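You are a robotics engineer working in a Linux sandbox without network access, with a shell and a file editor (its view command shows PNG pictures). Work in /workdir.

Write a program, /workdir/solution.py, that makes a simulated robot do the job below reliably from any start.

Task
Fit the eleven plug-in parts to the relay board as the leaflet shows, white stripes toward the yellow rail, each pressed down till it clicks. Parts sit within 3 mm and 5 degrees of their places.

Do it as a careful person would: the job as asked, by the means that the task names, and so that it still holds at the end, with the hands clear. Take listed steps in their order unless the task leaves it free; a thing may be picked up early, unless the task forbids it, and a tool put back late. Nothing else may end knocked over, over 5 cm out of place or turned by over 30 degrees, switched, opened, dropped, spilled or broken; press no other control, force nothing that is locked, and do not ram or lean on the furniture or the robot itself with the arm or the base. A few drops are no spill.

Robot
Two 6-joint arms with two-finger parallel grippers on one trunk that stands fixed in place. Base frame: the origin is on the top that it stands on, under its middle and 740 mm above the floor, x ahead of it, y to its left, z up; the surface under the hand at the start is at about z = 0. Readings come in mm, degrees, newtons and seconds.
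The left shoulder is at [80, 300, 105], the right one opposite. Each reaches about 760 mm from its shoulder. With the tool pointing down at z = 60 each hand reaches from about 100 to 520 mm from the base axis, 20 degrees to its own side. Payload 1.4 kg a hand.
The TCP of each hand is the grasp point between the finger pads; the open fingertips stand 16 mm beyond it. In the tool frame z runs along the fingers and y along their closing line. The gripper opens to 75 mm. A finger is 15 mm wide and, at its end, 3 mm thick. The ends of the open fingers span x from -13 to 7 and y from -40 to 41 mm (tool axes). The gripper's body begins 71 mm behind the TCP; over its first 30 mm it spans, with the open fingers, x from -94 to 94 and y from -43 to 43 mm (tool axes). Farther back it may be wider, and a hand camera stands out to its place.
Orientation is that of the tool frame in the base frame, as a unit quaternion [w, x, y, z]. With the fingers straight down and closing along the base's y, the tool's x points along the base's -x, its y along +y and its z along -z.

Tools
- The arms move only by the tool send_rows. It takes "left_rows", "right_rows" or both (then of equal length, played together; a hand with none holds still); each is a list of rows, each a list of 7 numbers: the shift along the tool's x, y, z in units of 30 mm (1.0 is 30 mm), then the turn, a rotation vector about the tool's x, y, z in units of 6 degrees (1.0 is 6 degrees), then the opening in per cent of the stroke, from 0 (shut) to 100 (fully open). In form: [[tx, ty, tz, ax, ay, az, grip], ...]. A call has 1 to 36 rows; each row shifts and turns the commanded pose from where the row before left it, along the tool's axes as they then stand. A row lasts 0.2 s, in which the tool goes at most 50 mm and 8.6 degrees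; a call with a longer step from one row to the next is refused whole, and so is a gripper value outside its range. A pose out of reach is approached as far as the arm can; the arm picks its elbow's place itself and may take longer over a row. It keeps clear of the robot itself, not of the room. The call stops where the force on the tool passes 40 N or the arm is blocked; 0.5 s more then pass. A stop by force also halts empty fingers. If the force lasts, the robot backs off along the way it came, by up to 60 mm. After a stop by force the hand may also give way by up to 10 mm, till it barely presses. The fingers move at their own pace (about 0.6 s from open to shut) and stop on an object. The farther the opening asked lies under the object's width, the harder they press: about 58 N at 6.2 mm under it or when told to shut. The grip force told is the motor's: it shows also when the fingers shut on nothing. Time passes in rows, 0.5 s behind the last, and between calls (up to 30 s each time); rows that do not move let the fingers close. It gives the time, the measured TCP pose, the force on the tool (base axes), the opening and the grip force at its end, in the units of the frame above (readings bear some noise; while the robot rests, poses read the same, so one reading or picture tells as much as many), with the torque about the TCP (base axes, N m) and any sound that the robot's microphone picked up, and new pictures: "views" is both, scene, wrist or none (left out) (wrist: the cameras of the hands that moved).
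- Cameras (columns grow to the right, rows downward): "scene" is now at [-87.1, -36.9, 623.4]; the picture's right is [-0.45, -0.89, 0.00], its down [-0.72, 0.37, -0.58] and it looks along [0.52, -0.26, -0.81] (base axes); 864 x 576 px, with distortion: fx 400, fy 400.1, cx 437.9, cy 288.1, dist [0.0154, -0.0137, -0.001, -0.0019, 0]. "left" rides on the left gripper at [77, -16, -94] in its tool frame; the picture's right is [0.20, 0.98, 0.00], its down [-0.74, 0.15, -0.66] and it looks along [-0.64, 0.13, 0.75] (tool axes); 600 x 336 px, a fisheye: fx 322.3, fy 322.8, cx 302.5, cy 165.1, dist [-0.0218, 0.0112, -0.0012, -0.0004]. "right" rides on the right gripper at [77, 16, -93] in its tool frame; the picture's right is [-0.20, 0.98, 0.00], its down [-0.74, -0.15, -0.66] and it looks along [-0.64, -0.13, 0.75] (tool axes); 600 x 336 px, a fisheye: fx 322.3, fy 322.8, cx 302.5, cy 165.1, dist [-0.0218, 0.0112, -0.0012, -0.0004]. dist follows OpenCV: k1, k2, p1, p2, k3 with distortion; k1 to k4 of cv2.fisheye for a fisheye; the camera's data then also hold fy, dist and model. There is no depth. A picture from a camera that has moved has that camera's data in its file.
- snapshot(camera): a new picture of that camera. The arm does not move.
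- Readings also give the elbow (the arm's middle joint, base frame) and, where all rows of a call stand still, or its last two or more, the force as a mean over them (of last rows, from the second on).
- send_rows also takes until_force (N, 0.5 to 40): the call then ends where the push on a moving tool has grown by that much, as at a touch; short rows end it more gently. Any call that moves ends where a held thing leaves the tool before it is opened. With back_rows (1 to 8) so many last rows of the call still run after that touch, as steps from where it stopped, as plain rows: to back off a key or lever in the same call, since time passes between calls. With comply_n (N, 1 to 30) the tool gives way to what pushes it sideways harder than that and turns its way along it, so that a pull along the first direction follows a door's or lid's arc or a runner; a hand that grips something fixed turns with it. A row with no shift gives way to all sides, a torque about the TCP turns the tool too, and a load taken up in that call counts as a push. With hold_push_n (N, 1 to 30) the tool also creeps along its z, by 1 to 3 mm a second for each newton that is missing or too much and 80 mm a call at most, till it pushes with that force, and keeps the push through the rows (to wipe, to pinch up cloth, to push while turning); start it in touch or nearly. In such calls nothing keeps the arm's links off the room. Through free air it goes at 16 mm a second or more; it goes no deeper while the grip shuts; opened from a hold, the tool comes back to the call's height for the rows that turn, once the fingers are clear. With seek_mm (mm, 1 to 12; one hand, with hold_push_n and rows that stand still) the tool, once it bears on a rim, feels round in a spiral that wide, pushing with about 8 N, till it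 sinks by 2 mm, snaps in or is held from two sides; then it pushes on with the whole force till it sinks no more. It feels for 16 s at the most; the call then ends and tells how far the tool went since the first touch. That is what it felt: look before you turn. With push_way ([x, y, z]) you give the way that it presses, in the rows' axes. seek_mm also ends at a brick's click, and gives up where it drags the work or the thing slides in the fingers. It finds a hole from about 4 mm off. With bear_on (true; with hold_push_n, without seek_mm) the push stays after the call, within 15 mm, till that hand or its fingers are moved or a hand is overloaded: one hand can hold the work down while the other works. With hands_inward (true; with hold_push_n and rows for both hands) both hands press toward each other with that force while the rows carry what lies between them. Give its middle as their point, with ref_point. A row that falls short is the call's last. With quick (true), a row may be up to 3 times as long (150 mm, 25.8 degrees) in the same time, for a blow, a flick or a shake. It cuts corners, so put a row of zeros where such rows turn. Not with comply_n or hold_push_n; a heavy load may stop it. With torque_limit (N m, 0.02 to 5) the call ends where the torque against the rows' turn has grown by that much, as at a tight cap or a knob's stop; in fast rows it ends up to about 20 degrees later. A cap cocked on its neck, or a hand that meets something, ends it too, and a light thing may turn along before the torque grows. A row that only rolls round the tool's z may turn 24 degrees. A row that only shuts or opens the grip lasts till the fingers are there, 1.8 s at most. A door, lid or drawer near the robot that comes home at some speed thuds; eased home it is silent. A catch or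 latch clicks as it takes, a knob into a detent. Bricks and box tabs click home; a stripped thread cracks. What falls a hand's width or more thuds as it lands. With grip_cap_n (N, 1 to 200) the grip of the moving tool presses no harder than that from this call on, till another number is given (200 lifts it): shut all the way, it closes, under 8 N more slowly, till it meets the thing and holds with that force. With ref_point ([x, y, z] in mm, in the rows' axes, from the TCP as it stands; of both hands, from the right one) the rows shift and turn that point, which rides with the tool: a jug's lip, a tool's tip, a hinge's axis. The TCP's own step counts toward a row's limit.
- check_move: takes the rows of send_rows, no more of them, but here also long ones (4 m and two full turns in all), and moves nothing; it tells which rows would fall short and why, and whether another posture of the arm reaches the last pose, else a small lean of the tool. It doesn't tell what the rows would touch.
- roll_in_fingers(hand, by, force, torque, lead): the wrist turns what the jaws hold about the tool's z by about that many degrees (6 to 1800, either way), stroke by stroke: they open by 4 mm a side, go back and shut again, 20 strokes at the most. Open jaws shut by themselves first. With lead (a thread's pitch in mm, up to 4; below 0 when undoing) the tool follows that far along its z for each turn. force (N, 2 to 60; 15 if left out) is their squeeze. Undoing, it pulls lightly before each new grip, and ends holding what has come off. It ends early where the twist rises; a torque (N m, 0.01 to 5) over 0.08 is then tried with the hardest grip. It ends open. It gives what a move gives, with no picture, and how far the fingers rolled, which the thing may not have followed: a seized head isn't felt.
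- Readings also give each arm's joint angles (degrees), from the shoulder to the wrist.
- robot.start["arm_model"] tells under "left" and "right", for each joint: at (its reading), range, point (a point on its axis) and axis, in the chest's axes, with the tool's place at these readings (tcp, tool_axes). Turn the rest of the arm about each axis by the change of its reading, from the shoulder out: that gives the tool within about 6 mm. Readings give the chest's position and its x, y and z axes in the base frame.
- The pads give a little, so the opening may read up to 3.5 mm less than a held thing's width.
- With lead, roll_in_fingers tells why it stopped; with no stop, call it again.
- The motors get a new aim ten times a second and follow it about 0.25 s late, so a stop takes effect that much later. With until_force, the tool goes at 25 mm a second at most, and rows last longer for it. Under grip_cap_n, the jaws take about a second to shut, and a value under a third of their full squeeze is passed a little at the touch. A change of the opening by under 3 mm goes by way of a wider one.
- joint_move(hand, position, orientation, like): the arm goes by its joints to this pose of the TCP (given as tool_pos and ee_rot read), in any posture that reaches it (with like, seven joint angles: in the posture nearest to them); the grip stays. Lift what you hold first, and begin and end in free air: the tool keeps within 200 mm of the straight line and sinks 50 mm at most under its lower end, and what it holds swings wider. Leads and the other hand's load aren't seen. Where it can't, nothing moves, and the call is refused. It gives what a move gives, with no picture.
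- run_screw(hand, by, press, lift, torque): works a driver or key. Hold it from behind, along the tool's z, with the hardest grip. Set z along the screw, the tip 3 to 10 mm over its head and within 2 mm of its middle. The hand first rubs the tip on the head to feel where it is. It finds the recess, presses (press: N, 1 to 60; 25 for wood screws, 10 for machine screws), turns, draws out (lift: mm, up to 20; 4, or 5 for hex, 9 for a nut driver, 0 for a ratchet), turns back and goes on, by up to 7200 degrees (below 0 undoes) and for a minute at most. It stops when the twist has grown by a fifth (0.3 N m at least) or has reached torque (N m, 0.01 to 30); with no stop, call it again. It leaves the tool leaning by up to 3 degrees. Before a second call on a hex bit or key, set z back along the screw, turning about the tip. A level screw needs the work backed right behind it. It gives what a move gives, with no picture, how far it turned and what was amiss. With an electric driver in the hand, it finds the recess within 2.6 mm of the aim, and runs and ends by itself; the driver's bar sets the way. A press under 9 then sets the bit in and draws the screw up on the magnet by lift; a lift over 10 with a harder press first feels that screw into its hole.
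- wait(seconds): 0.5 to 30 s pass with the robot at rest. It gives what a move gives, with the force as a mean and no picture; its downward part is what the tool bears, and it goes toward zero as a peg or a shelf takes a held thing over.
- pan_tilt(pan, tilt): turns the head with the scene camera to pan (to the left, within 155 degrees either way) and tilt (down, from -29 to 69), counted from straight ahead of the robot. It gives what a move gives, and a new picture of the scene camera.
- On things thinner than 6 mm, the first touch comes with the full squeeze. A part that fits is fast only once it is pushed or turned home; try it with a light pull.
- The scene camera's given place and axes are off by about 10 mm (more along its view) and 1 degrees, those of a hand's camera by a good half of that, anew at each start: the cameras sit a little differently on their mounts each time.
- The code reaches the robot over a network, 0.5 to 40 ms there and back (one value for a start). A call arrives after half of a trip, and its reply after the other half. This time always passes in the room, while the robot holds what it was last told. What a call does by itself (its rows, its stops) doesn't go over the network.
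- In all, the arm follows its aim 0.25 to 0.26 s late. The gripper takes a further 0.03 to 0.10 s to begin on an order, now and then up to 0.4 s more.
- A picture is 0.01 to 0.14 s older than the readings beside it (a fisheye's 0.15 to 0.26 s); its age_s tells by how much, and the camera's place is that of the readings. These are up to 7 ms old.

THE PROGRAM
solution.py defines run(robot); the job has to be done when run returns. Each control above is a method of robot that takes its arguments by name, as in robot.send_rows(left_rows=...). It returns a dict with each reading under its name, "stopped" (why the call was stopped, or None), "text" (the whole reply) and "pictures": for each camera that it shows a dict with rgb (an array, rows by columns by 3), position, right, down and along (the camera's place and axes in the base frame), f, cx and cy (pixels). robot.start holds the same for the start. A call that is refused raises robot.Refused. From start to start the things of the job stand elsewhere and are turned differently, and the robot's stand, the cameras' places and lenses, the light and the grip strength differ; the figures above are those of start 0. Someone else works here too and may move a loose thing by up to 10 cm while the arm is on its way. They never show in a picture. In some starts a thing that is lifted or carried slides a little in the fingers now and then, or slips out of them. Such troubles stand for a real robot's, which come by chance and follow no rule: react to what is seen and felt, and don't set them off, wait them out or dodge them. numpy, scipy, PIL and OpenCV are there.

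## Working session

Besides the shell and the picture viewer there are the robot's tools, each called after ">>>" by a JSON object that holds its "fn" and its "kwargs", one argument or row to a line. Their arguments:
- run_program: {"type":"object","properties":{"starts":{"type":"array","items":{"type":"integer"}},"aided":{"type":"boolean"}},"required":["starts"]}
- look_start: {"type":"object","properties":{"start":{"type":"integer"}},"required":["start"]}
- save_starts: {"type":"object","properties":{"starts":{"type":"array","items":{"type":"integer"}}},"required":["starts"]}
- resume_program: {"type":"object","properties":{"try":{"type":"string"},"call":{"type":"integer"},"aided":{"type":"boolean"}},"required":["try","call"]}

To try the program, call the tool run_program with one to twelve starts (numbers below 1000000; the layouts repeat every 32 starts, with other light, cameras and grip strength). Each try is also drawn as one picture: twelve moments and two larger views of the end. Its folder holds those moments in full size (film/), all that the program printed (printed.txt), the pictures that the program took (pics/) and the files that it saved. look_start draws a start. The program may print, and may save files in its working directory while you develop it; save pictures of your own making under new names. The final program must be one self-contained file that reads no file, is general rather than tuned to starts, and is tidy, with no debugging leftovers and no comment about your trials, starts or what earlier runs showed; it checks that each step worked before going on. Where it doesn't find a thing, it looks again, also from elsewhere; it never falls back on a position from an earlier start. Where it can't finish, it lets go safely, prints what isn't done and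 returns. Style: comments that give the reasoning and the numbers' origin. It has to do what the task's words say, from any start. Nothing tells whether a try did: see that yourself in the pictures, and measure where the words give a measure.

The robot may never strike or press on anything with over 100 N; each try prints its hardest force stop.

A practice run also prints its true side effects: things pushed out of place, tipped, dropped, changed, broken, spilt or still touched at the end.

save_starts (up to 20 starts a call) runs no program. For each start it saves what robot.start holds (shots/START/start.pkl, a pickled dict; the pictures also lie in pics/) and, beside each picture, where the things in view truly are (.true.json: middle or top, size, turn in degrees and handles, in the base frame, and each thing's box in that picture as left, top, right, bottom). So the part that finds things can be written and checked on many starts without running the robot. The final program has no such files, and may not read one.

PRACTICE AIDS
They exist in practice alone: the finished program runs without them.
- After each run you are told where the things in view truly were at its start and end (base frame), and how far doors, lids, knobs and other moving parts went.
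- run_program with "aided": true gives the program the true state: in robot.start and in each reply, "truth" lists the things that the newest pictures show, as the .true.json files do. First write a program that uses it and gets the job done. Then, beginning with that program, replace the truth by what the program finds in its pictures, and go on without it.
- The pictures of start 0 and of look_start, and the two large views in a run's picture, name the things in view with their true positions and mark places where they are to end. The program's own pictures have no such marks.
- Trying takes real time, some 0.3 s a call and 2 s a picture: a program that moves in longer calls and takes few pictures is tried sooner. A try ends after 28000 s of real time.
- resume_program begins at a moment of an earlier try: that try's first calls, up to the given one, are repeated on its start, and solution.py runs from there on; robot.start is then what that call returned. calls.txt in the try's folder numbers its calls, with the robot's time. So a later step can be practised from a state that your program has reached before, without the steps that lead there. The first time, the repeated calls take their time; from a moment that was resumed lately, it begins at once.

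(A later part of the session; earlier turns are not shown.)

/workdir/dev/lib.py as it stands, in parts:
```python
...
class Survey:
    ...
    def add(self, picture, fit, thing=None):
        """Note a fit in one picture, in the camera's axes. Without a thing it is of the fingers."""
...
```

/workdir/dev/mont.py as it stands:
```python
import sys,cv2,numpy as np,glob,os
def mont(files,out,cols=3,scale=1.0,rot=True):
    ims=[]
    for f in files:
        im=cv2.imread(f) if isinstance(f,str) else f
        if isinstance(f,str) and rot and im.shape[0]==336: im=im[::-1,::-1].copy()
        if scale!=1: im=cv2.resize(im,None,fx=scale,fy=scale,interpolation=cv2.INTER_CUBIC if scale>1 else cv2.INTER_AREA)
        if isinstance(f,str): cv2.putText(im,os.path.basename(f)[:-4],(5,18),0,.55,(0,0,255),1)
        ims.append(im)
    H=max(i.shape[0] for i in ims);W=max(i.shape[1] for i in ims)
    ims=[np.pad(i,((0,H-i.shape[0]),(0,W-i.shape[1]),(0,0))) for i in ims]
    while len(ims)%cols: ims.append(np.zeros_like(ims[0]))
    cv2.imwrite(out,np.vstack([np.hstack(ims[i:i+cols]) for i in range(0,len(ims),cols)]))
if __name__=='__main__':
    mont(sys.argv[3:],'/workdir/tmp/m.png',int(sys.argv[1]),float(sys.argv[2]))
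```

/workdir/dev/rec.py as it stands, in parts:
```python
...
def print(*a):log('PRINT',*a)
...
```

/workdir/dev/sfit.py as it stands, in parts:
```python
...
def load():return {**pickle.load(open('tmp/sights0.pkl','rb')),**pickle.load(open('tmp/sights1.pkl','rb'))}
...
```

```bash
cd /workdir; export OMP_NUM_THREADS=1 OPENBLAS_NUM_THREADS=1; python3 - <<'E'
import glob,json,collections
c=collections.Counter()
for s in range(32):
    names=set()
    for f in glob.glob(f'shots/{s}/pics/*.true.json')+glob.glob(f'shots/{s}/*.true.json'):
        d=json.load(open(f)); 
        it=d if isinstance(d,list) else d.get('things',d)
        for t in it: names.add(t['name'])
    c.update(names)
print(c)
E
cat runs/0*/log.txt | grep "stopped" | sed 's/[0-9.]\+/N/g' | sort | uniq -c | sort -rn | head -12; cat src/20*; sed -n 1,138p src/44*
```

```text
Counter({'processor module': 32, 'three-way terminal block': 32, 'kitting block': 32, 'blue relay': 32, 'red fuse': 32, 'orange relay': 32, 'plug-in buzzer': 32, 'four-way terminal block': 32, 'six-way terminal block': 31, 'yellow fuse': 31, 'leaflet': 27})
     73    ! N {'stopped': 'N (right hand): the force on the tool passed its limit at N N (the readings are'}
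     39 PRINT setback at XN: the right arm did not arrive: stopped in row N (right hand): the force on the tool passed its limit at N N (the readings are from after the stop); the commanded pose is now the measured one
     30  X N N inspect the right arm did not arrive: stopped in row N (right hand): the force on the tool passed its limit at N N (the readings are from after the stop); the commanded pose is now the measured one N/N/N
      9  X N N pick the right arm did not arrive: stopped in row N (right hand): the force on the tool passed its limit at N N (the readings are from after the stop); the commanded pose is now the measured one N/N/N
      5    ! N {'stopped': 'N (right hand): the arm was blocked (hand on something outside); the commanded p'}
      3 PRINT setback at XN: the right arm did not arrive: stopped in row N (right hand): the arm was blocked (hand on something outside); the commanded pose is now the measured one
      2 start [ N -N    N] [-N  N   N] [-N  N  N   N  -N   N] stopped in row N (right hand): the force on the tool passed its limit at N N (the readings are from
      2  X N N inspect the right arm did not arrive: stopped in row N (right hand): the arm was blocked (hand on something outside); the commanded pose is now the measured one N/N/N
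      2    ! N {'stopped': 'hand): the force on the tool passed its limit at N N (the readings are from aft', 'stopped (right hand)': 'the force on the tool passed its limit at N N (the readings are from after the stop); the commanded pose is now the measured one'}
      2    ! N {'stopped': 'N (right hand): it sank and bears again, or is held from two sides; the commande', 'the right tool went since the first touch': [N, -N, -N], 'heard': 'snap', 'stopped in row N (right hand)': 'it sank and bears again, or is held from two sides; the commanded pose is now the measured one'}
      2    ! N send_rows {'stopped': 'stopped in row N (right hand): the force on the tool passed its limit at N N (the readings are from after the stop); the commanded pose is now the measured one', "right joints allow a turn about the tool's z of": [N, -N], 'stops so far': 'N, the hardest at N N', 'stopped in row N (right hand)': 'the force on the tool passed its limit at N N (the readings are from after the stop); the commanded pose is now the measured one'}
      2    ! N send_rows {'stopped': "stopped in row N (right hand): the force on the tool changed by as much as was asked; the commanded pose now lies on the row's line, as far along as the tool got", "right joints allow a turn about the tool's z of": [N, -N], 'stops so far': 'N, the hardest at N N', 'stopped in row N (right hand)': "the force on the tool changed by as much as was asked; the commanded pose now lies on the row's line, as far along as the tool got"}

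# ------------------------------------------------------------------------ the hardware
# The measures below were taken from close pictures of the board, the parts and the fingers.
# Board frame: origin on the bench under the board's middle, x to the right when the yellow
# rail is in front, y away from the rail.

PCB_TOP = 24.0
# name: x, y, half width, half depth, rim above the PCB, material
SOCKETS = {
    "K1": (-84, 46, 12.7, 15.75, 15.4, "black"), "K2": (-34, 46, 12.7, 15.75, 15.4, "black"),
    "K3": (16, 46, 12.7, 15.75, 15.4, "black"), "K4": (66, 46, 12.7, 15.75, 15.4, "black"),
    "F1": (-84, -6, 16.7, 6.75, 15.4, "black"), "F2": (-28, -6, 16.7, 6.75, 15.4, "black"),
    "U1": (36, -6, 22.45, 14.95, 16.0, "beige"), "BZ1": (98, -12, 13.0, 16.45, 15.8, "beige"),
    "X1": (-84, -56, 10.0, 6.85, 9.0, "header"), "X2": (-24, -56, 17.5, 6.85, 9.0, "header"),
    "X3": (40, -56, 12.5, 6.85, 9.0, "header")}
SOCKET_FLOOR = PCB_TOP + 8.3
# The slots in the sockets' floors, by the socket's first letter: x, y, half length.
SLOTS = {"K": [(0, 9, 2.6), (-5.5, 1, 2.6), (5.5, 1, 2.6), (-5.5, -9, 2.6), (5.5, -9, 2.6)],
         "F": [(-8, 0, 4.7), (8, 0, 4.7)], "U": [(0, 7.9, 8.1), (0, -7.9, 15.7)],
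         "B": [(0, 7, 2.1), (-5, -6, 2.1), (5, -6, 2.1)], "X": []}


def board_base():
    """The fixture's plate, the PCB and the two rails."""
    return [box("steel", (-147, 147), (-90, 90), (0, 4)),
            box("pcb", (-124.6, 124.6), (-78, 78), (PCB_TOP - 1.6, PCB_TOP)),
            box("rail", (-125, 125), (-88, -78), (4, PCB_TOP + 0.4)),
            box("steel", (-125, 125), (78, 88), (4, PCB_TOP + 0.1))]


def socket_solids(name):
    """Four walls that slope inward at the top, a floor, and its slots."""
    x, y, wide, deep, rim, material = SOCKETS[name]
    profile = [(0, PCB_TOP), (0, PCB_TOP + rim), (2, PCB_TOP + rim - 3), (2, PCB_TOP)]
    solids = []
    for side in (-1, 1):
        for signs in ([(-1, side), (1, side)], [(side, -1), (side, 1)]):
            solids.append((material, np.array([[x + a * (wide - inset), y + b * (deep - inset), z]
                                               for a, b in signs for inset, z in profile])))
    if SLOTS[name[0]]:
        solids.append(box(material, span(x, wide - 2), span(y, deep - 2), (PCB_TOP, SOCKET_FLOOR)))
    return solids + [box("hole", span(x + a, half), span(y + b, 0.9),
                         (SOCKET_FLOOR - 1, SOCKET_FLOOR + 0.05)) for a, b, half in SLOTS[name[0]]]


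BOARD = Shape(board_base() + [s for name in SOCKETS for s in socket_solids(name)], 2.5)
# Boxes that hold all of the board: plate, PCB with rails, the two clamps, and the sockets.
BOARD_LIMITS = ([((-147, -90, -10), (147, 90, 4)), ((-125, -88, 0), (125, 88, PCB_TOP + 0.4)),
                 ((-143, -62, 0), (-118, -36, PCB_TOP + 8)), ((118, -62, 0), (143, -36, PCB_TOP + 8))]
                + [((x - wide, y - deep, 0), (x + wide, y + deep, PCB_TOP + rim))
                   for x, y, wide, deep, rim, _ in SOCKETS.values()])
KITTING_BLOCK = Shape([box("pink", (-85, 85), (-70, 70), (0, 12))])
# The leaflet is a card that leans back by 25 degrees from the front edge of its flat foot.
CARD = pose(about_x(-25), (0, -96.5, 0))
LEAFLET = Shape([("paper", apply(CARD, box("paper", (-210, 210), (0, 1), (0, 292))[1]))], 4)

# Tool frame: z along the fingers, y along their closing line, the camera on the +x side.
# Sections of a finger from its tip backward: z, back x, front x, inner y, outer y.
FINGER_SECTIONS = [(13.9, -6.6, 5.4, 0, 2.9), (-13.2, -29.6, 5.7, 0.8, 7.5),
                   (-50.8, -63.6, 5.8, 3.2, 23.2), (-64.3, -63.6, 4.9, 3.2, 24.1)]
FINGERTIP = 16.0


@functools.lru_cache(None)
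def finger_shape(opening):
    solids = []
    for side in (-1, 1):
        rings = [[[x, side * (y + opening / 2), z] for x in (back, front) for y in (inner, outer)]
                 for z, back, front, inner, outer in FINGER_SECTIONS]
        solids += [("finger", np.vstack(pair)) for pair in zip(rings, rings[1:])]
    return Shape(solids)

# ------------------------------------------------------------------------ calibration

class Thing:
    """Something whose pose is known to within `doubt` mm. `resting` things stand flat, at their
    present height."""

    def __init__(self, kind, shape, frame, resting=True, doubt=0.0):
        self.kind, self.shape, self.resting, self.doubt = kind, shape, resting, doubt
        self.pose = self.first_pose = frame

    @property
    def middle(self):
        return apply(self.pose, self.shape.middle)

    @property
    def body(self):
        return self.shape, self.pose

    def block(self):
        """Its place is in doubt, but not its height."""
        sideways = self.doubt * np.sqrt(1 - np.minimum(self.pose[2, :3] ** 2, 1))
        return Block(self.pose, self.shape.low - sideways, self.shape.high + sideways)

    def prior(self, shift, angle, height, tilt):
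        """Stiffness of the pose; `height` and `tilt` count for a resting thing only."""
        if self.resting:
            return stiffness([shift, shift, height], [tilt, tilt, angle])
        return stiffness(shift, angle)


def lever(arm_length):
    """Turns a twist about one point into the twist about a point this far from it."""
    matrix = np.eye(6)
    matrix[:3, 3:] = np.cross(np.eye(3), arm_length).T
    return matrix


class Survey:
    """Finds the joints' errors, the cameras' true mounts and the things' poses that together
    explain all pictures best (least squares). It gets better with every thing looked at."""

    # What is left unexplained in a camera's pose, in mm and degrees.
    UNEXPLAINED = np.linalg.inv(stiffness(0.4, 0.1))
    # All poses are reckoned from where the board was first seen, on a level bench. Against
    # that the whole robot may be off by centimetres and lean by a degree; its three columns
    # agree among themselves far better.
    STANDS = np.linalg.inv(np.kron(np.ones((3, 3)), np.linalg.inv(stiffness([25, 25, 5], [0.8, 1.2, 3])))
                           + np.kron(np.eye(3), np.linalg.inv(stiffness(1, [0.15, 0.15, 0.01]))))

    def __init__(self, arms):
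        self.arms, self.sightings, self.weighed = arms, [], 0
        # For each camera: the twist of its mount, in its own axes.
        self.mounts = {name: np.zeros(6) for name in ("left", "right", "scene")}
        # And the twist of what carries it (an arm or the neck) against the level bench.
        self.stands = {name: np.zeros(6) for name in self.mounts}

    def mount(self, camera):
        drawn = drawn_mount(camera) if camera in self.arms else np.eye(4)
        return drawn @ pose(turn(self.mounts[camera][3:]), self.mounts[camera][:3])

    def place(self, picture):
        """Give a picture the pose that the calibration now tells for it."""
        if picture.camera not in self.arms:
            picture.pose = twisted(picture.told, self.stands["scene"], np.zeros(3)) @ self.mount("scene")
            return
        arm = self.arms[picture.camera]
        picture.tool, picture.joints, picture.axes = arm.chain(picture.read + (arm.errors * picture.causes).sum(0))
        picture.pose = picture.tool @ self.mount(picture.camera)
        picture.fingers = [(picture.finger_shape, picture.tool)]

    def add(self, picture, fit, thing=None):
        """Note a fit in one picture, in the camera's axes. Without a thing it is of the fingers."""
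        axes = np.kron(np.eye(2), picture.pose[:3, :3])
        information, pull = axes.T @ fit.information @ axes, axes.T @ fit.pull
        pivot = apply(inverse(picture.pose), fit.pivot)
        spread = lever(pivot) @ self.UNEXPLAINED @ lever(pivot).T
        softening = np.linalg.inv(np.eye(6) + information @ spread)
        view = copy.copy(picture)
        view.raw = view.rgb = view.features = None
        self.sightings.append((view, thing, inverse(picture.pose) @ fit.pose, pivot,
                               softening @ information, softening @ pull))

    def solve(self, pictures, wary=False):
        """Improve all unknowns, and place these pictures anew. Unless `wary`, the newest
        sightings are believed however far they are from what was thought."""
        self.weighed = len(self.sightings) if wary else self.weighed
        things = list(dict.fromkeys(thing for _, thing, *_ in self.sightings if thing))
        mount_at = {name: 6 * i for i, name in enumerate(self.mounts)}
        stand_at = {name: 18 + 6 * i for i, name in enumerate(self.stands)}
        arm_at = {name: 36 + 18 * i for i, name in enumerate(self.arms)}
        thing_at = {thing: 72 + 6 * i for i, thing in enumerate(things)}
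        # The task gives the cameras' errors: 10 mm and 1 degree, about half that on a hand.
        priors = block_diag(
            *[stiffness([4, 4, 7], 0.5)] * 2, stiffness([10, 10, 20], 1), self.STANDS,
            *[np.diag(ERROR_SPREADS.ravel() ** -2)] * 2,
            *[stiffness(0.1, 0.05) if thing.shape is BOARD else thing.prior(100, 30, 0.25, 0.6) for thing in things])
        for _ in range(2 if wary else 3):
            now = np.concatenate(
                [*self.mounts.values(), *self.stands.values()]
                + [(arm.errors - USUAL_ERRORS).ravel() for arm in self.arms.values()]
                + [twist_between(t.first_pose, t.pose, t.middle) for t in things])
            matrix, vector = priors.copy(), -priors @ now
            self.strains = []
            for picture, thing, relative, pivot, information, pull in self.sightings:
                self.place(picture)
                columns = [mount_at[picture.camera] + np.arange(6)]
                slopes = [-lever(pivot)]
                if thing:
                    to_camera = np.kron(np.eye(2), picture.pose[:3, :3].T)
                    point = apply(picture.pose, pivot)
                    columns += [thing_at[thing] + np.arange(6), stand_at[picture.camera] + np.arange(6)]
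                    slopes += [to_camera @ lever(point - thing.middle), -to_camera @ lever(point)]
                    if picture.camera in self.arms:
                        swings = np.c_[np.cross(picture.axes, point - picture.joints), picture.axes]
                        columns.append(arm_at[picture.camera] + np.arange(18))
                        slopes += [-to_camera @ np.radians(swings.T) * cause for cause in picture.causes]
                predicted = inverse(picture.pose) @ (thing.pose if thing else picture.tool)
                miss = twist_between(predicted, relative, pivot)
                columns, slopes = np.concatenate(columns), np.hstack(slopes)
                # A fit that has gone wrong disagrees with all the others, and is weighed down.
                self.strains.append(miss @ information @ miss)
                trust = 1 / (1 + self.strains[-1] / 40) if len(self.strains) <= self.weighed else 1
                matrix[np.ix_(columns, columns)] += trust * slopes.T @ information @ slopes
                vector[columns] += trust * slopes.T @ (information @ miss + pull)
            step = np.linalg.solve(matrix, vector)
            for name, at in mount_at.items():
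                self.mounts[name] = self.mounts[name] + step[at:at + 6]
            for name, at in stand_at.items():
                self.stands[name] = self.stands[name] + step[at:at + 6]
            for name, at in arm_at.items():
                self.arms[name].stand = twisted(np.eye(4), self.stands[name], np.zeros(3))
                self.arms[name].errors = self.arms[name].errors + step[at:at + 18].reshape(3, 6)
            for thing, at in thing_at.items():
                thing.pose = twisted(thing.pose, step[at:at + 6], thing.middle)
        self.weighed = len(self.sightings)
        for picture in pictures:
            self.place(picture)
```

```bash
cd /workdir; cat src/30* src/72*; grep -n "class Thing" -A28 src/*.py | cut -d- -f3- | head -40
```

```text
# --------------------------------------------------------------------------- pictures

# Brightness, red against green and yellow against blue, weighted to like noise.
OPPONENT = np.array([[1 / 3, 1 / 3, 1 / 3], [0.9, -0.9, 0], [0.375, 0.375, -0.75]], np.float32)


def log_chroma(rgb):
    logs = np.log(np.asarray(rgb, np.float32) + 4)
    return np.stack([logs[..., 0] - logs[..., 1], logs[..., 2] - logs[..., 1]], -1)


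class Picture:
    """A picture with its lens and its camera's pose; `fingers` are the bodies that hide it."""

    def __init__(self, data, arm=None):
        self.raw = data["rgb"]
        self.size = np.array(self.raw.shape[1::-1])
        self.fisheye = data["model"] == "fisheye"
        self.focal = np.array([data["f"], data["fy"]])
        self.centre = np.array([data["cx"], data["cy"]])
        self.distortion = np.array(data["dist"], float)
        axes = np.array([data["right"], data["down"], data["along"]]).T
        self.pose = self.told = pose(Rotation.from_matrix(axes).as_matrix(), data["position"])
        self.camera, self.fingers = "scene", []
        if arm:
            self.camera, self.read, self.causes = arm.hand, arm.read, arm.causes(arm.read)
            self.finger_shape = finger_shape(round(arm.width, 1))

    @property
    def eye(self):
        return self.pose[:3, 3]

    def project(self, points):
        local = (np.asarray(points, float) - self.eye) @ self.pose[:3, :3]
        k = self.distortion
        if self.fisheye:
            radius = np.hypot(local[..., 0], local[..., 1]) + 1e-9
            angle = np.arctan2(radius, local[..., 2])
            a2 = angle * angle
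            bent = angle * (1 + a2 * (k[0] + a2 * (k[1] + a2 * (k[2] + a2 * k[3]))))
            return local[..., :2] * (bent / radius)[..., None] * self.focal + self.centre
        x, y = np.moveaxis(local[..., :2] / np.maximum(local[..., 2:], 1e-3), -1, 0)
        r2 = np.minimum(x * x + y * y, 3)
        gain = 1 + r2 * (k[0] + r2 * (k[1] + r2 * k[4]))
        flat = np.stack([x * gain + 2 * k[2] * x * y + k[3] * (r2 + 2 * x * x),
                         y * gain + 2 * k[3] * x * y + k[2] * (r2 + 2 * y * y)], -1)
        return flat * self.focal + self.centre

    def rays(self, pixels):
        pixels = np.asarray(pixels, float)
        matrix = np.array([[self.focal[0], 0, self.centre[0]],
                           [0, self.focal[1], self.centre[1]], [0, 0, 1]])
        undistort = cv2.fisheye.undistortPoints if self.fisheye else cv2.undistortPoints
        flat = undistort(np.ascontiguousarray(pixels.reshape(-1, 1, 2)), matrix, self.distortion)
        local = unit(np.c_[flat[:, 0], np.ones(len(flat))])
        return (local @ self.pose[:3, :3].T).reshape(*pixels.shape[:-1], 3)

    def on_level(self, pixels, z):
        rays = self.rays(pixels)
        return self.eye + rays * ((z - self.eye[2]) / np.minimum(rays[..., 2:], -1e-3))

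    def shows(self, pixels, margin=0):
        return ((pixels >= margin) & (pixels <= self.size - 1 - margin)).all(-1)

    @staticmethod
    def sample(image, pixels, method=cv2.INTER_LINEAR):
        """Values of an image at an (n, m, 2) array of pixels."""
        return cv2.remap(image, pixels.astype(np.float32), None, method,
                         borderMode=cv2.BORDER_REPLICATE)

    def bench_tint(self, points):
        """The commonest chroma at these points, most of which are on bare bench."""
        pixels = self.project(points[:, None])
        colours = self.sample(self.raw, pixels)[self.shows(pixels)]
        chroma = log_chroma(colours[colours.mean(1) > 65])
        # Colour casts move the bench by up to 0.2; the pink blocks and the board lie farther.
        chroma = chroma[np.abs(chroma - log_chroma(BENCH_COLOUR)).max(1) < 0.25]
        if len(chroma) < 30:
            return None
        tint = np.median(chroma, 0)
        for radius in (0.1, 0.05, 0.03):
            distance = np.linalg.norm(chroma - tint, axis=1)
            tint = np.median(chroma[distance <= max(radius, distance.min())], 0)
        return tint

    def balance(self, tint):
        """Scale the colours so that the bench gets BENCH_COLOUR. A camera keeps its tint, but
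        sets its exposure anew for each picture."""
        few = self.raw[::4, ::4].reshape(-1, 3)
        bench = few[(np.linalg.norm(log_chroma(few) - tint, axis=1) < 0.05) & (few[:, 1] > 50)]
        level = np.percentile(bench[:, 1], 60) if len(bench) > 150 else 150.0
        seen = (level + 4) * np.exp([tint[0], 0, tint[1]]) - 4
        self.rgb = self.raw * (BENCH_COLOUR / seen).astype(np.float32)
        self.features = cv2.GaussianBlur(self.rgb @ OPPONENT.T, (0, 0), 0.6)


# ------------------------------------------------------------- fitting shapes to edges

class Edges:
    """The edges of a body that a picture should show, with the step in colour across each."""

    def __init__(self, picture, shape, frame, others=(), outline_only=False):
        self.picture = picture
        bodies = [(shape, frame), *others, *picture.fingers]
        eye, pixel = picture.eye, 1 / picture.focal[0]
        points, ways = apply(frame, shape.edge_points), shape.edge_ways @ frame[:3, :3].T
        depth, rays = np.linalg.norm(points - eye, axis=1), unit(points - eye)
        across = np.cross(rays, ways)
        keep = np.flatnonzero(picture.shows(picture.project(points), 4)
                              & (np.linalg.norm(across, axis=1) > 0.25)
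                              & (rays @ picture.pose[:3, 2] > 0.3))
        keep = keep[cast(bodies, eye, rays[keep])[0] > depth[keep] - 0.5]
        across = unit(across)

        def beside(offsets):
            fan = np.vstack([rays[keep] + across[keep] * (pixel * d) for d in offsets])
            return [a.reshape(len(offsets), len(keep), *a.shape[1:]) for a in cast(bodies, eye, fan)]

        # A true edge has different surfaces on its two sides, the nearer one being the body's.
        reach, body, material, normal = beside((-0.1, 0.1))
        own = np.where(reach[0] < reach[1], body[0], body[1]) == 0
        differs = material[0] != material[1]
        if not outline_only:
            differs |= ((normal[0] * normal[1]).sum(1) < 0.8) | (np.abs(reach[0] - reach[1]) > 3)
        keep = keep[own & differs & (np.abs(reach.min(0) - depth[keep]) < 0.5)]
        # It can be measured if both sides stay even for 2.5 pixels and no finger is near.
        _, body, material, normal = beside((-2.5, -1, 1, 2.5, -4, 4))
        colour = (shaded(material.ravel(), normal.reshape(-1, 3)) @ OPPONENT.T).reshape(6, -1, 3)
        step = (colour[2] + colour[3] - colour[1] - colour[0]) / 2
        size = np.linalg.norm(step, axis=1)
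        uneven = (np.linalg.norm(colour[0] - colour[1], axis=1)
                  + np.linalg.norm(colour[2] - colour[3], axis=1))
        good = (uneven < 0.5 * size + 1) & (size > 6) & ~(body > len(others)).any(0)
        self.index, self.step = keep[good], step[good]
        self.crease = (material[1] == material[2])[good]
        self.local = shape.edge_points[self.index]
        points = points[self.index]
        pixels = picture.project(points)
        along = unit(picture.project(points + 0.2 * ways[self.index]) - pixels)
        self.normals = np.c_[-along[:, 1], along[:, 0]]
        outward = picture.project(points + 0.2 * across[self.index]) - pixels
        self.normals *= np.sign((outward * self.normals).sum(1))[:, None]

    def match(self, frame, reach):
        """Find each edge within `reach` pixels of where the pose puts it, and weigh the find."""
        pixels = self.picture.project(apply(frame, self.local))
        self.found, self.weight = pixels, np.zeros(len(pixels))
        if not len(pixels):
            return
        offsets = np.arange(-reach - 1.5, reach + 1.51, 0.5)
        line = pixels[:, None] + offsets[:, None] * self.normals[:, None]
        along = (self.normals[:, ::-1] * [1, -1])[:, None]
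        profile = sum(Picture.sample(self.picture.features, line + d * along, cv2.INTER_CUBIC)
                      for d in (-1.2, 0, 1.2)) / 3
        slope, offsets = profile[:, 4:] - profile[:, :-4], offsets[2:-2]
        size = np.linalg.norm(self.step, axis=1)
        rise = np.einsum("ijk,ik->ij", slope, unit(self.step))
        # Which of two faces of one material is the brighter depends on the lamps.
        rise = np.where(self.crease[:, None], np.maximum(rise, -0.5 * rise), rise)
        score = rise * np.clip(rise / (np.linalg.norm(slope, axis=2) + 1e-6), 0, 1) ** 2
        inner = score[:, 1:-1]
        peaks = np.where((inner >= score[:, :-2]) & (inner > score[:, 2:]), inner, 0)
        merit = np.minimum(peaks / (0.45 * size[:, None]), 1) + 1e-4 * peaks
        best = (merit * np.exp(-0.7 * (offsets[1:-1] / reach) ** 2)).argmax(1)
        rows = np.arange(len(best))
        before, top, after = (rise[rows, best + k] for k in range(3))
        vertex = np.clip(0.5 * (before - after) / np.minimum(before - 2 * top + after, -1e-6), -1, 1)
        self.found = pixels + (offsets[best + 1] + 0.5 * vertex)[:, None] * self.normals
        strength = peaks[rows, best]
        self.weight = np.clip((strength - 2) / 14, 0, 1) * np.clip(strength / (0.25 * size), 0, 1)

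    def misses(self, frame):
        """How far the edges found lie from those of the pose, in pixels."""
        return ((self.found - self.picture.project(apply(frame, self.local))) * self.normals).sum(1)

    def slopes(self, frame, pivot):
        """Pixels that each edge moves for each part of a twist about the pivot."""
        points = apply(frame, self.local)
        moved = self.picture.project(points + 0.01 * np.eye(3)[:, None])
        gradient = ((moved - self.picture.project(points)) * self.normals).sum(2).T / 0.01
        return np.c_[gradient, np.cross(points - pivot, gradient)]


class Fit:
    """The pose of a shape that agrees best with the edges in the pictures and with a prior."""

    # Neighbouring edge points share their errors, so each counts as if good to one pixel only.
    PIXEL_ERROR = 1.0

    def __init__(self, pictures, shape, start, prior, reaches, others=(), pivot=None,
                 expected=None, outline_only=False):
        expected = start if expected is None else expected
        self.pivot = apply(expected, shape.middle) if pivot is None else pivot
        self.pose, made_at = start, None
        for reach in reaches:
            moved = np.inf if made_at is None else np.abs(
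                apply(self.pose, shape.corners) - apply(made_at, shape.corners)).max()
            if moved > 1.5:
                made_at = self.pose
                self.edges = [Edges(p, shape, self.pose, others, outline_only) for p in pictures]
            for edges in self.edges:
                edges.match(self.pose, reach)
            weight = np.concatenate([edges.weight for edges in self.edges])
            miss = np.concatenate([edges.misses(self.pose) for edges in self.edges])
            slopes = np.vstack([edges.slopes(self.pose, self.pivot) for edges in self.edges])
            pull = prior @ twist_between(self.pose, expected, self.pivot)
            twist = np.zeros(6)
            for scale in (0.6, 0.4, 0.25, 0.2, 0.2):
                trust = weight / (1 + ((miss - slopes @ twist) / (scale * reach + 0.5)) ** 2) ** 2
                weighted = slopes.T * (trust / self.PIXEL_ERROR ** 2)
                self.information = weighted @ slopes
                twist = np.linalg.solve(self.information + prior, weighted @ miss + pull)
            self.pose = twisted(self.pose, twist, self.pivot)
        self.pull = weighted @ (miss - slopes @ twist)
        close = weight * np.exp(-0.5 * ((miss - slopes @ twist) / 0.8) ** 2)
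        due = np.concatenate([np.where(edges.crease, 0.3, 1) for edges in self.edges])
        self.matched = (close * due).sum()
        self.share = self.matched / max(due.sum(), 1)


# ---------------------------------------------------------------- parts that lie awkwardly

FINE_ATTITUDES = np.array([attitude(*angles) for angles in itertools.product(
    np.arange(-45, 83, 7.5), range(-45, 46, 15), range(-110, 111, 10))])


def grid_in(low, high, step):
    ticks = [np.linspace(a, b, int(np.ceil((b - a) / step)) + 1) for a, b in zip(low, high)]
    return np.array(list(itertools.product(*ticks)))


def rough_grasps(room, part):
    """Grasps that are only good for fetching a part: on any two opposite faces, and up to 35
    degrees askew. Gives (cost, tool pose, room that the part needs between the fingers)."""
    arm, shape, kind = room.arm, part.shape, part.kind
    body = np.vstack([points for material, points in shape.solids if material == kind.colour])
    bulk = grid_in(shape.low, shape.high, 3)
    bulk = np.vstack([bulk[shape.distance(bulk) < 0.5], shape.hull])
    steps = np.array(list(itertools.product(np.arange(-14, 14.1, 2), [0], np.arange(-16, 13, 1.5))))
    tools, widths, costs = [], [], []
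    for axes in about_z(heading_of(part.middle - arm.base)) @ FINE_ATTITUDES:
        closing = np.abs(axes[:, 1] @ part.pose[:3, :3])
        across = closing.argmax()
        tool = pose(axes, part.middle - FINGERTIP * axes[:, 2])
        if closing[across] < 0.81 or arm.spare(arm.postures_for(shifted(tool, -14 * axes[:, 2]))) < 0:
            continue
        to_tool, covered = inverse(tool) @ part.pose, []
        for end in (shape.low, shape.high):
            low, high = np.where(np.arange(3) == across, end, [body.min(0) + 1, body.max(0) - 1])
            x, _, z = np.moveaxis(apply(to_tool, grid_in(low, high, 2)) - steps[:, None], -1, 0)
            covered.append(4 * ((np.abs(x + 0.6) < 6) & (z < FINGERTIP - 1.5) & (z > -10)).sum(1))
        area = np.minimum(*covered)
        x, y, z = np.moveaxis(apply(to_tool, bulk) - steps[area > 18, None], -1, 0)
        passed = (z < FINGERTIP + 1) & (x < 8) & (x > -9 - 0.85 * np.maximum(14 - z, 0))
        near, far = np.where(passed, y, 99).min(1), np.where(passed, y, -99).max(1)
        places = steps[area > 18] + np.outer((near + far) / 2, [0, 1, 0])
        tools += [shifted(tool, axes @ place) for place in places]
        widths += list(2 * np.ceil((far - near) / 2))
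        costs += list(16 / np.sqrt(area[area > 18]) + 12 * (1 - closing[across]) + (across == 2))
    if not tools:
        return []
    tools, widths, costs = np.array(tools), np.array(widths), np.array(costs)
    tips = np.array([carried(tools, np.array([(x, 0, FINGERTIP)]))[:, 0, 2] for x in (-6.6, 5.4)]).min(0)
    keep = np.flatnonzero((tips - np.abs(tools[:, 2, 1]) * (widths / 2 + 4) > 0.5) & (widths < STROKE - 8)
                          & (arm.spare(arm.postures_for(tools)) > 3))
    keep = np.random.default_rng(0).permutation(keep)[:15000]
    costs = costs[keep] + hold_costs(room, tools[keep], widths[keep], 1.5)
    return [(costs[i], tools[keep[i]], widths[keep[i]]) for i in np.argsort(costs)[:300] if costs[i] < np.inf]


def drag_shifts(room, part):
    """Shifts along the bench that a part has room for, the most useful first: away from what
    stands around it, and to between 230 and 600 mm from the arm's base."""
    outline = shape_spheres(part.shape, shifted(part.pose, 1.5 * UP))[:, :3]
    blocks = [block for block in room.blocks[:-1] if block.distance(part.middle * [1, 1, 0] + outline[:, 2].min() * UP)
              > 1.6 or block.distance(part.middle) < 0]
    found = []
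    for heading, length in itertools.product(range(0, 360, 15), (30, 45, 65)):
        shift = length * about_z(heading)[:, 0]
        free = gaps(blocks, outline + np.linspace(0, 1, 8)[:, None, None] * shift, 0, 20).min(1)
        reach = np.linalg.norm((part.middle + shift - room.arm.base)[:2])
        if free[1:].min() > min(free[0], 2) - 0.2:
            found.append((free[-1] - 0.6 * max(reach - 600, 230 - reach, 0) - 0.05 * length, heading, length, shift))
    return [entry[-1] for entry in sorted(found, reverse=True)]


def drag_touches(room, part, shift):
    """Tool poses in which the shut fingertips bear on a part's top and can make the shift."""
    arm, eye = room.arm, part.middle + 900 * UP
    rays = unit(part.middle + grid_in((-24, -24, 0), (24, 24, 0), 2) - eye)
    depth, body, _, normal = cast([part.body], eye, rays)
    points = eye + rays * depth[:, None]
    on_top = (body == 0) & (normal[:, 2] > 0.7)
    on_top &= points[:, 2] > points[on_top, 2].max(initial=0) - (4 if part.resting else 12)
    inset = cv2.distanceTransform(on_top.reshape(25, 25).astype(np.uint8), cv2.DIST_L2, 3).ravel() * 2
    points, inset = points[inset > 3], inset[inset > 3]
    # Pressed behind its middle, a part is less ready to tip; but the tips must stay on it.
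    offsets = (points - part.middle) @ about_z(heading_of(shift))
    merit = np.minimum(inset, 6) - 0.1 * np.abs(offsets[:, 0] + 5) - 0.5 * np.abs(offsets[:, 1])
    points, merit = points[merit > merit.max(initial=-99) - 5], merit[merit > merit.max(initial=-99) - 5]
    axes = about_z(heading_of(part.middle - arm.base)) @ FINE_ATTITUDES
    axes = axes[(axes[:, 2, 0] < 0.15 - 0.9 * axes[:, 2, 2]) & (axes[:, 2, 0] > -0.9)]
    corners = axes @ np.array([(x, y, FINGERTIP - 1) for x in (-6.6, 5.4) for y in (-2.9, 2.9)]).T
    weights = np.exp(-corners[:, 2:] / 0.7)
    tools = np.tile(np.eye(4), (len(points), len(axes), 1, 1))
    tools[..., :3, :3] = axes
    tools[..., :3, 3] = points[:, None] - (corners * weights).sum(2) / weights.sum(2)
    costs = np.repeat(-0.3 * merit, len(axes))
    tools = tools.reshape(-1, 4, 4)
    keep = np.flatnonzero(arm.spare(arm.postures_for(tools)) > 3)
    keep = np.random.default_rng(0).permutation(keep)[:4000]
    tools, costs = tools[keep], costs[keep]
    # The hand follows the part down if that gives way.
    for move in (0 * UP, shift / 2 - 3 * UP, shift - 5 * UP):
        costs = costs + hold_costs(room, pose(position=move) @ tools, 0.0, 0, steepest=0.1) / 3
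    return [tools[i] for i in np.argsort(costs)[:40] if costs[i] < np.inf]
src/44_survey.py:4:class Thing:
    """Something whose pose is known to within `doubt` mm. `resting` things stand flat, at their
    present height."""

    def __init__(self, kind, shape, frame, resting=True, doubt=0.0):
        self.kind, self.shape, self.resting, self.doubt = kind, shape, resting, doubt
        self.pose = self.first_pose = frame

    @property
    def middle(self):
        return apply(self.pose, self.shape.middle)

    @property
    def body(self):
        return self.shape, self.pose

    def block(self):
        """Its place is in doubt, but not its height."""
        sideways = self.doubt * np.sqrt(1 - np.minimum(self.pose[2, :3] ** 2, 1))
        return Block(self.pose, self.shape.low - sideways, self.shape.high + sideways)

    def prior(self, shift, angle, height, tilt):
        """Stiffness of the pose; `height` and `tilt` count for a resting thing only."""
        if self.resting:
            return stiffness([shift, shift, height], [tilt, tilt, angle])
        return stiffness(shift, angle)


def lever(arm_length):
```

```bash
cd /workdir; grep -l "slipped" runs/*/log.txt; grep -h "slipped\|thud\|left the" runs/*/log.txt | cut -c1-200 | head; ls runs | tr '\n' ' '; cat src/50*
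```

```text
runs/011_start0/log.txt
runs/016_start2/log.txt
setback the 3-way terminal block has slipped
setback the 6-way terminal block has slipped
   ! 164 {'stopped': '15 (right hand): the held thing left the tool; the commanded pose is now the mea'}
 X 164 50 set_down the red fuse has slipped out 0.91/0.51/800
PRINT setback at F1: the red fuse has slipped out
002_start1 004_start0 005_start0 006_start0 007_start3 007_start7 008_start1 008_start18 008_start2 008_start21 008_start31 008_start6 009_start0 009_start7 009_start9 010_start7 010_start9 011_start0 011_start17 012_start0 013_start0 014_start18 014_start21 014_start29 014_start30 015_start1 015_start17 016_start0 016_start1 016_start2 016_start26 016_start4 016_start5 017_start1 017_start4 017_start5 018_start4 019_start26 020_start26 
# ------------------------------------------------------------------ finding the fixtures

def ramp(value, low, high):
    return np.clip((value - low) / (high - low), 0, 1)


def band(value, low, high, soft):
    return ramp(np.minimum(value - low, high - value), -soft, soft)


# Ranges of log(red / green) and of log(blue / green), and the least green value.
TINTS = {"pcb": ((-3, -0.42), (-3, -0.2), 0), "rail": ((-0.03, 0.38), (-3, -0.55), 0),
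         "pink": ((0.17, 0.5), (-0.08, 0.12), 35), "beige": ((0.02, 0.35), (-0.4, -0.09), 40),
         "bench": ((-0.22, -0.07), (-0.02, 0.14), 42), "paper": ((-0.04, 0.12), (-0.2, 0.0), 100),
         "sign": ((-3, -0.6), (0.25, 3), 0), "white": ((-0.12, 0.16), (-0.25, 0.03), 120),
         "orange": ((0.3, 0.65), (-3, -0.35), 0), "yellow": ((0.0, 0.3), (-3, -0.55), 30),
         "red": ((0.6, 3), (-0.35, 0.1), 0), "purple": ((0.08, 0.7), (0.26, 3), 0),
         "blue": ((-0.7, -0.28), (0.16, 0.5), 25), "green": ((-3, -0.36), (-0.65, -0.19), 0),
         "black": ((-0.1, 0.16), (-0.16, 0.1), -20)}


def likeness(rgb, material):
    """From 0 to 1: how much each pixel looks like the material, in light or shade."""
    red, green, blue = np.moveaxis(np.log(np.maximum(rgb, 0) + 12), -1, 0)
    reds, blues, darkest = TINTS[material]
    bright = ramp(-rgb[..., 1], -85, -62) if material == "black" else ramp(rgb[..., 1] - darkest, -15, 15)
    return band(red - green, *reds, 0.03) * band(blue - green, *blues, 0.03) * bright


def loose_likeness(rgb, colour, on_block=0.0):
    """Where a lamp is mirrored in a part, its colour is washed out to half or less. Red then
    looks like the kitting blocks' pink, which tells nothing where a block is behind it."""
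    lifted = np.maximum(rgb, 0) + 12
    grey, pink = lifted.mean(-1, keepdims=True), likeness(rgb, "pink")
    pale = np.maximum(likeness(grey * (lifted / grey) ** 2.2 - 12, colour) * (colour != "black"), pink * (colour == "red"))
    return np.maximum(likeness(rgb, colour), 0.6 * pale * (1 - likeness(rgb, "bench")) * (1 - on_block * pink))


def lay_template(picture, patches, low, high, yaws, cell):
    """Score a flat pattern at every place between the corners `low` and `high` and at every
    yaw. A patch is (material, z, weight, rectangles). Gives the scores, xs and ys."""
    half = int(max(np.hypot(max(map(abs, xs)), max(map(abs, ys)))
                   for *_, rectangles in patches for xs, ys in rectangles) / cell) + 1
    xs, ys = (np.arange(a - half * cell, b + half * cell + 1e-6, cell) for a, b in zip(low, high))
    grid = np.stack(np.meshgrid(xs, ys, indexing="ij"), -1)
    maps = []
    for material, z, _, _ in patches:
        points = np.dstack([grid, np.full(grid.shape[:2], z)])
        pixels = picture.project(points)
        seen = picture.shows(pixels)
        if picture.fingers:
            rays = unit(points - picture.eye).reshape(-1, 3)
            seen &= cast(picture.fingers, picture.eye, rays)[1].reshape(seen.shape) < 0
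        likely = likeness(Picture.sample(picture.rgb, pixels), material)
        maps.append(np.where(seen, likely - 0.3, 0).astype(np.float32))
    local = np.stack(np.meshgrid(*[np.arange(-half, half + 1) * cell] * 2, indexing="ij"), -1)
    scores = []
    for yaw in yaws:
        x, y = np.moveaxis(local @ about_z(yaw)[:2, :2], -1, 0)
        score = 0
        for (_, _, weight, rectangles), seen in zip(patches, maps):
            mask = sum(ramp(np.minimum(x - xa, xb - x), -cell / 2, cell / 2)
                       * ramp(np.minimum(y - ya, yb - y), -cell / 2, cell / 2)
                       for (xa, xb), (ya, yb) in rectangles).astype(np.float32)
            score = score + weight * cv2.matchTemplate(seen, mask / mask.sum(), cv2.TM_CCORR)
        scores.append(score)
    return np.array(scores), xs[half:-half], ys[half:-half]


def best_laid(scores, xs, ys, yaws):
    turned, i, j = np.unravel_index(scores.argmax(), scores.shape)
    return pose(about_z(yaws[turned]), (xs[i], ys[j], 0)), scores.max()


def border(wide, deep, width):
    """Four rectangles that frame one of the given half sizes."""
    return [((-wide, wide), (deep, deep + width)), ((-wide, wide), (-deep - width, -deep)),
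            ((wide, wide + width), (-deep, deep)), ((-wide - width, -wide), (-deep, deep))]


def socket_patches(material):
    return [(span(x, wide), span(y, deep))
            for x, y, wide, deep, _, made_of in SOCKETS.values() if made_of == material]


BOARD_PATTERN = [("pcb", PCB_TOP, 1.5, [((-125, 125), (-78, 78))]),
                 ("pcb", PCB_TOP, -1.0, border(128, 82, 14)),
                 ("rail", PCB_TOP, 0.6, [((-125, 125), (-88, -78))]),
                 ("black", PCB_TOP + 8, 0.5, socket_patches("black")),
                 ("beige", PCB_TOP + 8, 0.4, socket_patches("beige"))]
# The leaflet's card leans back by 0.47 mm for each mm of height.
LEAFLET_PATTERN = [("paper", 8, 1.0, [((-210, 210), (-98, -88))]),
                   ("bench", 0, 0.6, [((-210, 210), (-122, -102))]),
                   ("paper", 0, -1.0, [((-210, 210), (-122, -102))]),
                   ("paper", 30, 0.4, [((-210, -190), (-95, -70)), ((190, 210), (-95, -70))]),
                   ("paper", 30, -0.4, [((-235, -215), (-100, -80)), ((215, 235), (-100, -80))])]
# What is neither pink nor bench, such as an arm in front of the block, counts for nothing.
BLOCK_PATTERN = [("pink", 12, 1.0, [((-85, 85), (-70, 70))]), ("bench", 12, -1.0, [((-85, 85), (-70, 70))]),
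                 ("pink", 12, -0.6, border(88, 73, 10)), ("bench", 12, 0.6, border(88, 73, 10))]


def find_pattern(picture, pattern, middle, reach, yaws):
    """Where the pattern fits best within `reach` of a point: coarsely first, then finely."""
    frame, _ = best_laid(*lay_template(picture, pattern, middle[:2] - reach, middle[:2] + reach, yaws, 8), yaws)
    near, yaws = frame[:2, 3], heading_of(frame[:, 0]) + np.arange(-4, 4.1, 1)
    return best_laid(*lay_template(picture, pattern, near - 12, near + 12, yaws, 3), yaws)


def wall_distance(picture, board):
    """How far behind the board's middle the blue strip at the foot of the wall stands, or None."""
    rows, columns = np.nonzero(likeness(picture.rgb[::2, ::2], "sign") > 0.9)
    depths = apply(inverse(board), picture.on_level(2.0 * np.c_[columns, rows], 0))[:, 1] if len(rows) else rows
    counts, limits = np.histogram(depths, np.arange(150, 800, 5))
    # A blue relay gives a few dozen such pixels, the strip hundreds, over 100 mm of depth.
    strip = np.flatnonzero((np.convolve(counts > 3, np.ones(12), "valid") == 12))
    return limits[strip[0]] if len(strip) else None


def fit_fingers(picture):
    """Shift the fingers' outline till it is dark inside and bright outside, then fit its edges."""
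    shape, frame = picture.fingers.pop()
    edges = Edges(picture, shape, frame, outline_only=True)
    dark = cv2.GaussianBlur(ramp(-picture.rgb.max(2), -105, -80), (0, 0), 3)
    inward = 5 * edges.normals[::2] * -np.sign(edges.step[::2, :1])
    steps = np.arange(-15, 15.1, 2.5)
    shifts = np.array(list(itertools.product(steps, steps, 2 * steps))) @ picture.pose[:3, :3].T
    pixels = picture.project(apply(frame, edges.local[::2]) + shifts[:, None])
    contrast = picture.sample(dark, pixels + inward) - picture.sample(dark, pixels - inward)
    start = shifted(frame, shifts[(contrast * picture.shows(pixels)).sum(1).argmax()])
    fit = Fit([picture], shape, start, stiffness(8, 0.7), (10, 7, 5, 3, 2, 2), pivot=picture.eye,
              outline_only=True)
    picture.fingers.append((shape, frame))
    return fit
```

```bash
cd /workdir; cat dev/dv.py | head -70; cat dev/see.py; grep -n "==\|push" runs/016_start4/log.txt | tail -12 | cut -c1-150; ls runs/016_start4/p | wc -l
```

```text
import os,sys,pickle,json,glob,time
os.environ['OMP_NUM_THREADS']='1';os.environ['OPENBLAS_NUM_THREADS']='1'
sys.path.insert(0,'/workdir/dev');os.chdir('/workdir')
from lib import *
import lib
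from mont import mont
np.set_printoptions(precision=2,suppress=True,linewidth=200)
def shot(s): return pickle.load(open(f'/workdir/shots/{s}/start.pkl','rb'))
def truth(s):
    seen={}
    for c in ['scene','right','left']:
        for th in json.load(open(f'/workdir/shots/{s}/pics/000_{c}.true.json'))['things']: seen.setdefault((th['name'],tuple(th['centre'])),th)
    return list(seen.values())
def show(P,pts=(),sc=2,crop=None,gamma=.8):
    im=P.rgb;o=np.zeros(2)
    if crop is not None:
        c,r=crop;o=np.round(c).astype(int)-r
        im=np.pad(im,((2*r,2*r),(2*r,2*r),(0,0)))[max(0,o[1]+2*r):max(0,o[1]+4*r),max(0,o[0]+2*r):max(0,o[0]+4*r)]
        if im.shape[:2]!=(2*r,2*r): im=np.zeros((2*r,2*r,3),np.float32)
    im=cv2.resize(im[:,:,::-1],None,fx=sc,fy=sc,interpolation=cv2.INTER_CUBIC)
    im=np.clip((np.maximum(im,0)/255.)**gamma*255,0,255).astype(np.uint8)
    for uv,col in zip(pts,[(0,0,255),(255,0,255),(0,255,255),(255,255,0)]*9):
        for u in np.reshape(uv,(-1,2))-o:
            if np.abs(u).max()<5000:cv2.circle(im,(int((u[0]+.5)*sc*16-8),int((u[1]+.5)*sc*16-8)),12,col,-1,cv2.LINE_AA,4)
    return im
def outline(P,S,T,others=()):
    e=Edges(P,S,T,others);return P.project(apply(T,e.local))
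def label(im,t,y=14): 
    cv2.putText(im,str(t),(3,y),0,.45,(0,0,0),3);cv2.putText(im,str(t),(3,y),0,.45,(255,255,255),1);return im
def rec(run): return pickle.load(open(f'/workdir/runs/{run}/rec.pkl','rb'))
def pic(d,tints=None):
    P=Picture.__new__(Picture);P.__dict__.update(d);P.fingers=[];P.weighed=False
    if P.camera!='scene':P.finger_shape=finger_shape(round(P.width,1));P.fingers=[(P.finger_shape,P.tool)]
    if tints:P.balance(tints[P.camera])
    return P
class Stub:
    def __init__(s,start):s.start=start;s.truth=None
def cell_of(D):
    c=Cell(Stub(D['start']))
    for h in c.arms:c.arms[h].errors=D['errors'][h].copy()
    c.survey.mounts={k:v.copy() for k,v in D['mounts'].items()};c.tints=D['tints']
    c.board=Thing('board',BOARD,D['board'],doubt=2);c.leaflet=Thing('l',LEAFLET,D['leaflet'],doubt=5);c.wall=D['wall']
    return c
RUNS8=[f'008_start{s}' for s in(1,2,6,18,21,31)]
def part_views(runs=RUNS8):
    out=[]
    for run in runs:
        D=rec(run)
        for i,p in enumerate(D['pics']):
            if isinstance(p['tag'],tuple):
                P=pic(p,D['tints']);P.run=run;P.i=i;P.t=p['tag'][1];P.c=np.array(P.t['centre']);out.append(P)
    return out
NAME={'plug-in buzzer':'buzzer','three-way terminal block':'3-way terminal block','four-way terminal block':'4-way terminal block','six-way terminal block':'6-way terminal block'}
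def kind_of(t):return KINDS[NAME.get(t['name'],t['name'])]
def kinds_like(k):return [q for q in KINDS.values() if q.colour==k.colour]
def wire(P,k,T):
    S=k.shape;pts=apply(T,S.edge_points);d=np.linalg.norm(pts-P.eye,axis=1)
    return P.project(pts[cast([(S,T)],P.eye,unit(pts-P.eye))[0]>d-.5])
def stream(path):
    f=open(path,'rb')
    while True:
        try:yield pickle.load(f)
        except EOFError:return
def calls(run):return {c[0]:c[1:] for c in stream(f'/workdir/runs/{run}/calls.pkl')}
def notes(run):return list(stream(f'/workdir/runs/{run}/notes.pkl'))
def P_(run,no):
    d=pickle.load(open(f'/workdir/runs/{run}/p/{no}.pkl','rb'));P=pic(d);P.balance(d['tint'] if d['tint'] is not None else log_chroma(BENCH_COLOUR));return P
def shapeof(n):return {'kitting block':KITTING_BLOCK,'leaflet':LEAFLET,'board':BOARD}.get(n) or KINDS[n].shape
def load_state(path):
    class U(pickle.Unpickler):
# see.py run:no[,no..] ... -> tmp/m.png : pictures with the known things' outlines (as of the time of the picture) and noted fits
import sys;sys.path.insert(0,'/workdir/dev')
from dv import *
ims=[];sc=float(os.environ.get('SC',0.85))
for a in sys.argv[1:]:
    run,nos=a.split(':');run=run.replace('_','_start')
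    N=notes(run) if os.path.exists(f'runs/{run}/notes.pkl') else []
    for no in nos.split(','):
      for no in (range(int(no.split('-')[0]),int(no.split('-')[-1])+1)):
        P=P_(run,no);things=[(shapeof(n),T) for n,T in P.things]+[(BOARD,P.board)]*(P.board is not None)
        pts=np.vstack([outline(P,S,T)[::2] for S,T in things]+[np.zeros((0,2))]);extra=[np.zeros((0,2))]
        for n,p,tool,what,kn,T in N:
            if n==no:P.pose=p;extra.append(outline(P,BOARD if what=='board' else KINDS[kn].shape,T))
        s=sc*(1 if P.fisheye else 600/864)
        im=show(P,[pts,np.vstack(extra)] if not os.environ.get('RAW') else [],s)[:int(336*sc*1.0) if P.fisheye else None]
        im=cv2.resize(im,(int(600*sc),int(336*sc)));ims.append(label(im,f'{run} {no} {P.camera} {P.by[-2 if P.by[-1] in ("snap","overlook") else -1]} c{P.call}'))
n=int(os.environ.get('N',3))
while len(ims)%n:ims.append(ims[0]*0)
cv2.imwrite('tmp/m.png',np.vstack([np.hstack(ims[i:i+n]) for i in range(0,len(ims),n)]))
106:  push 342 orange relay True 3:6.8 o3:6.1 7:3.9 12:1.3 17:-2.2! end [ 0.8 -1.  -2.2 -0.3  0.  -0.3] F [-0.8 -1.  14. ] z [ 0. -0. -1.]
107:== K3 call 345 pic 98 t 646 cpu 130
116:  push 390 orange relay True 3:6.6 o3:4.9 7:1.3 12:-1.1 17:-5.4! end [-4.1  0.3 -5.4 -0.2  0.9 -0.3] F [-0.4 -0.4 15.5] z [ 0.5  0.5 -0.7]
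117:== K4 call 393 pic 111 t 750 cpu 147
125:  push 423 blue relay True 3:2.8 o3:2.7 7:0.4 12:-2.4 17:-6.0! end [ 2.7 -2.  -6.  -0.3  0.   0.3] F [-1.3  0.  14.3] z [-0.1  0.1 -1. ]
126:== X1 call 426 pic 121 t 817 cpu 160
135:  push 475 3-way terminal block True 3:5.8 o3:4.3 7:2.3! end [-2.5  0.9  2.3  0.2  0.3  0.2] F [2.2 0.6 8.1] z [ 0.5  0.5 -0.7]
136:== X2 call 478 pic 137 t 919 cpu 176
171:  push 586 6-way terminal block True 3:10.3 o3:3.3! end [ 0.4 -0.7  3.3 -0.2  0.1 -0.1] F [1.2 0.5 2.5] z [-0.1 -0.1 -1. ]
172:== X3 call 589 pic 165 t 1160 cpu 248
191:  push 643 4-way terminal block True 3:3.2 o3:2.6 7:0.0! end [-1.5  2.3  0.   0.6  0.3  0.1] F [0.  0.  8.7] z [ 0.1 -0.1 -1. ]
192:== end cpu 263
173
```

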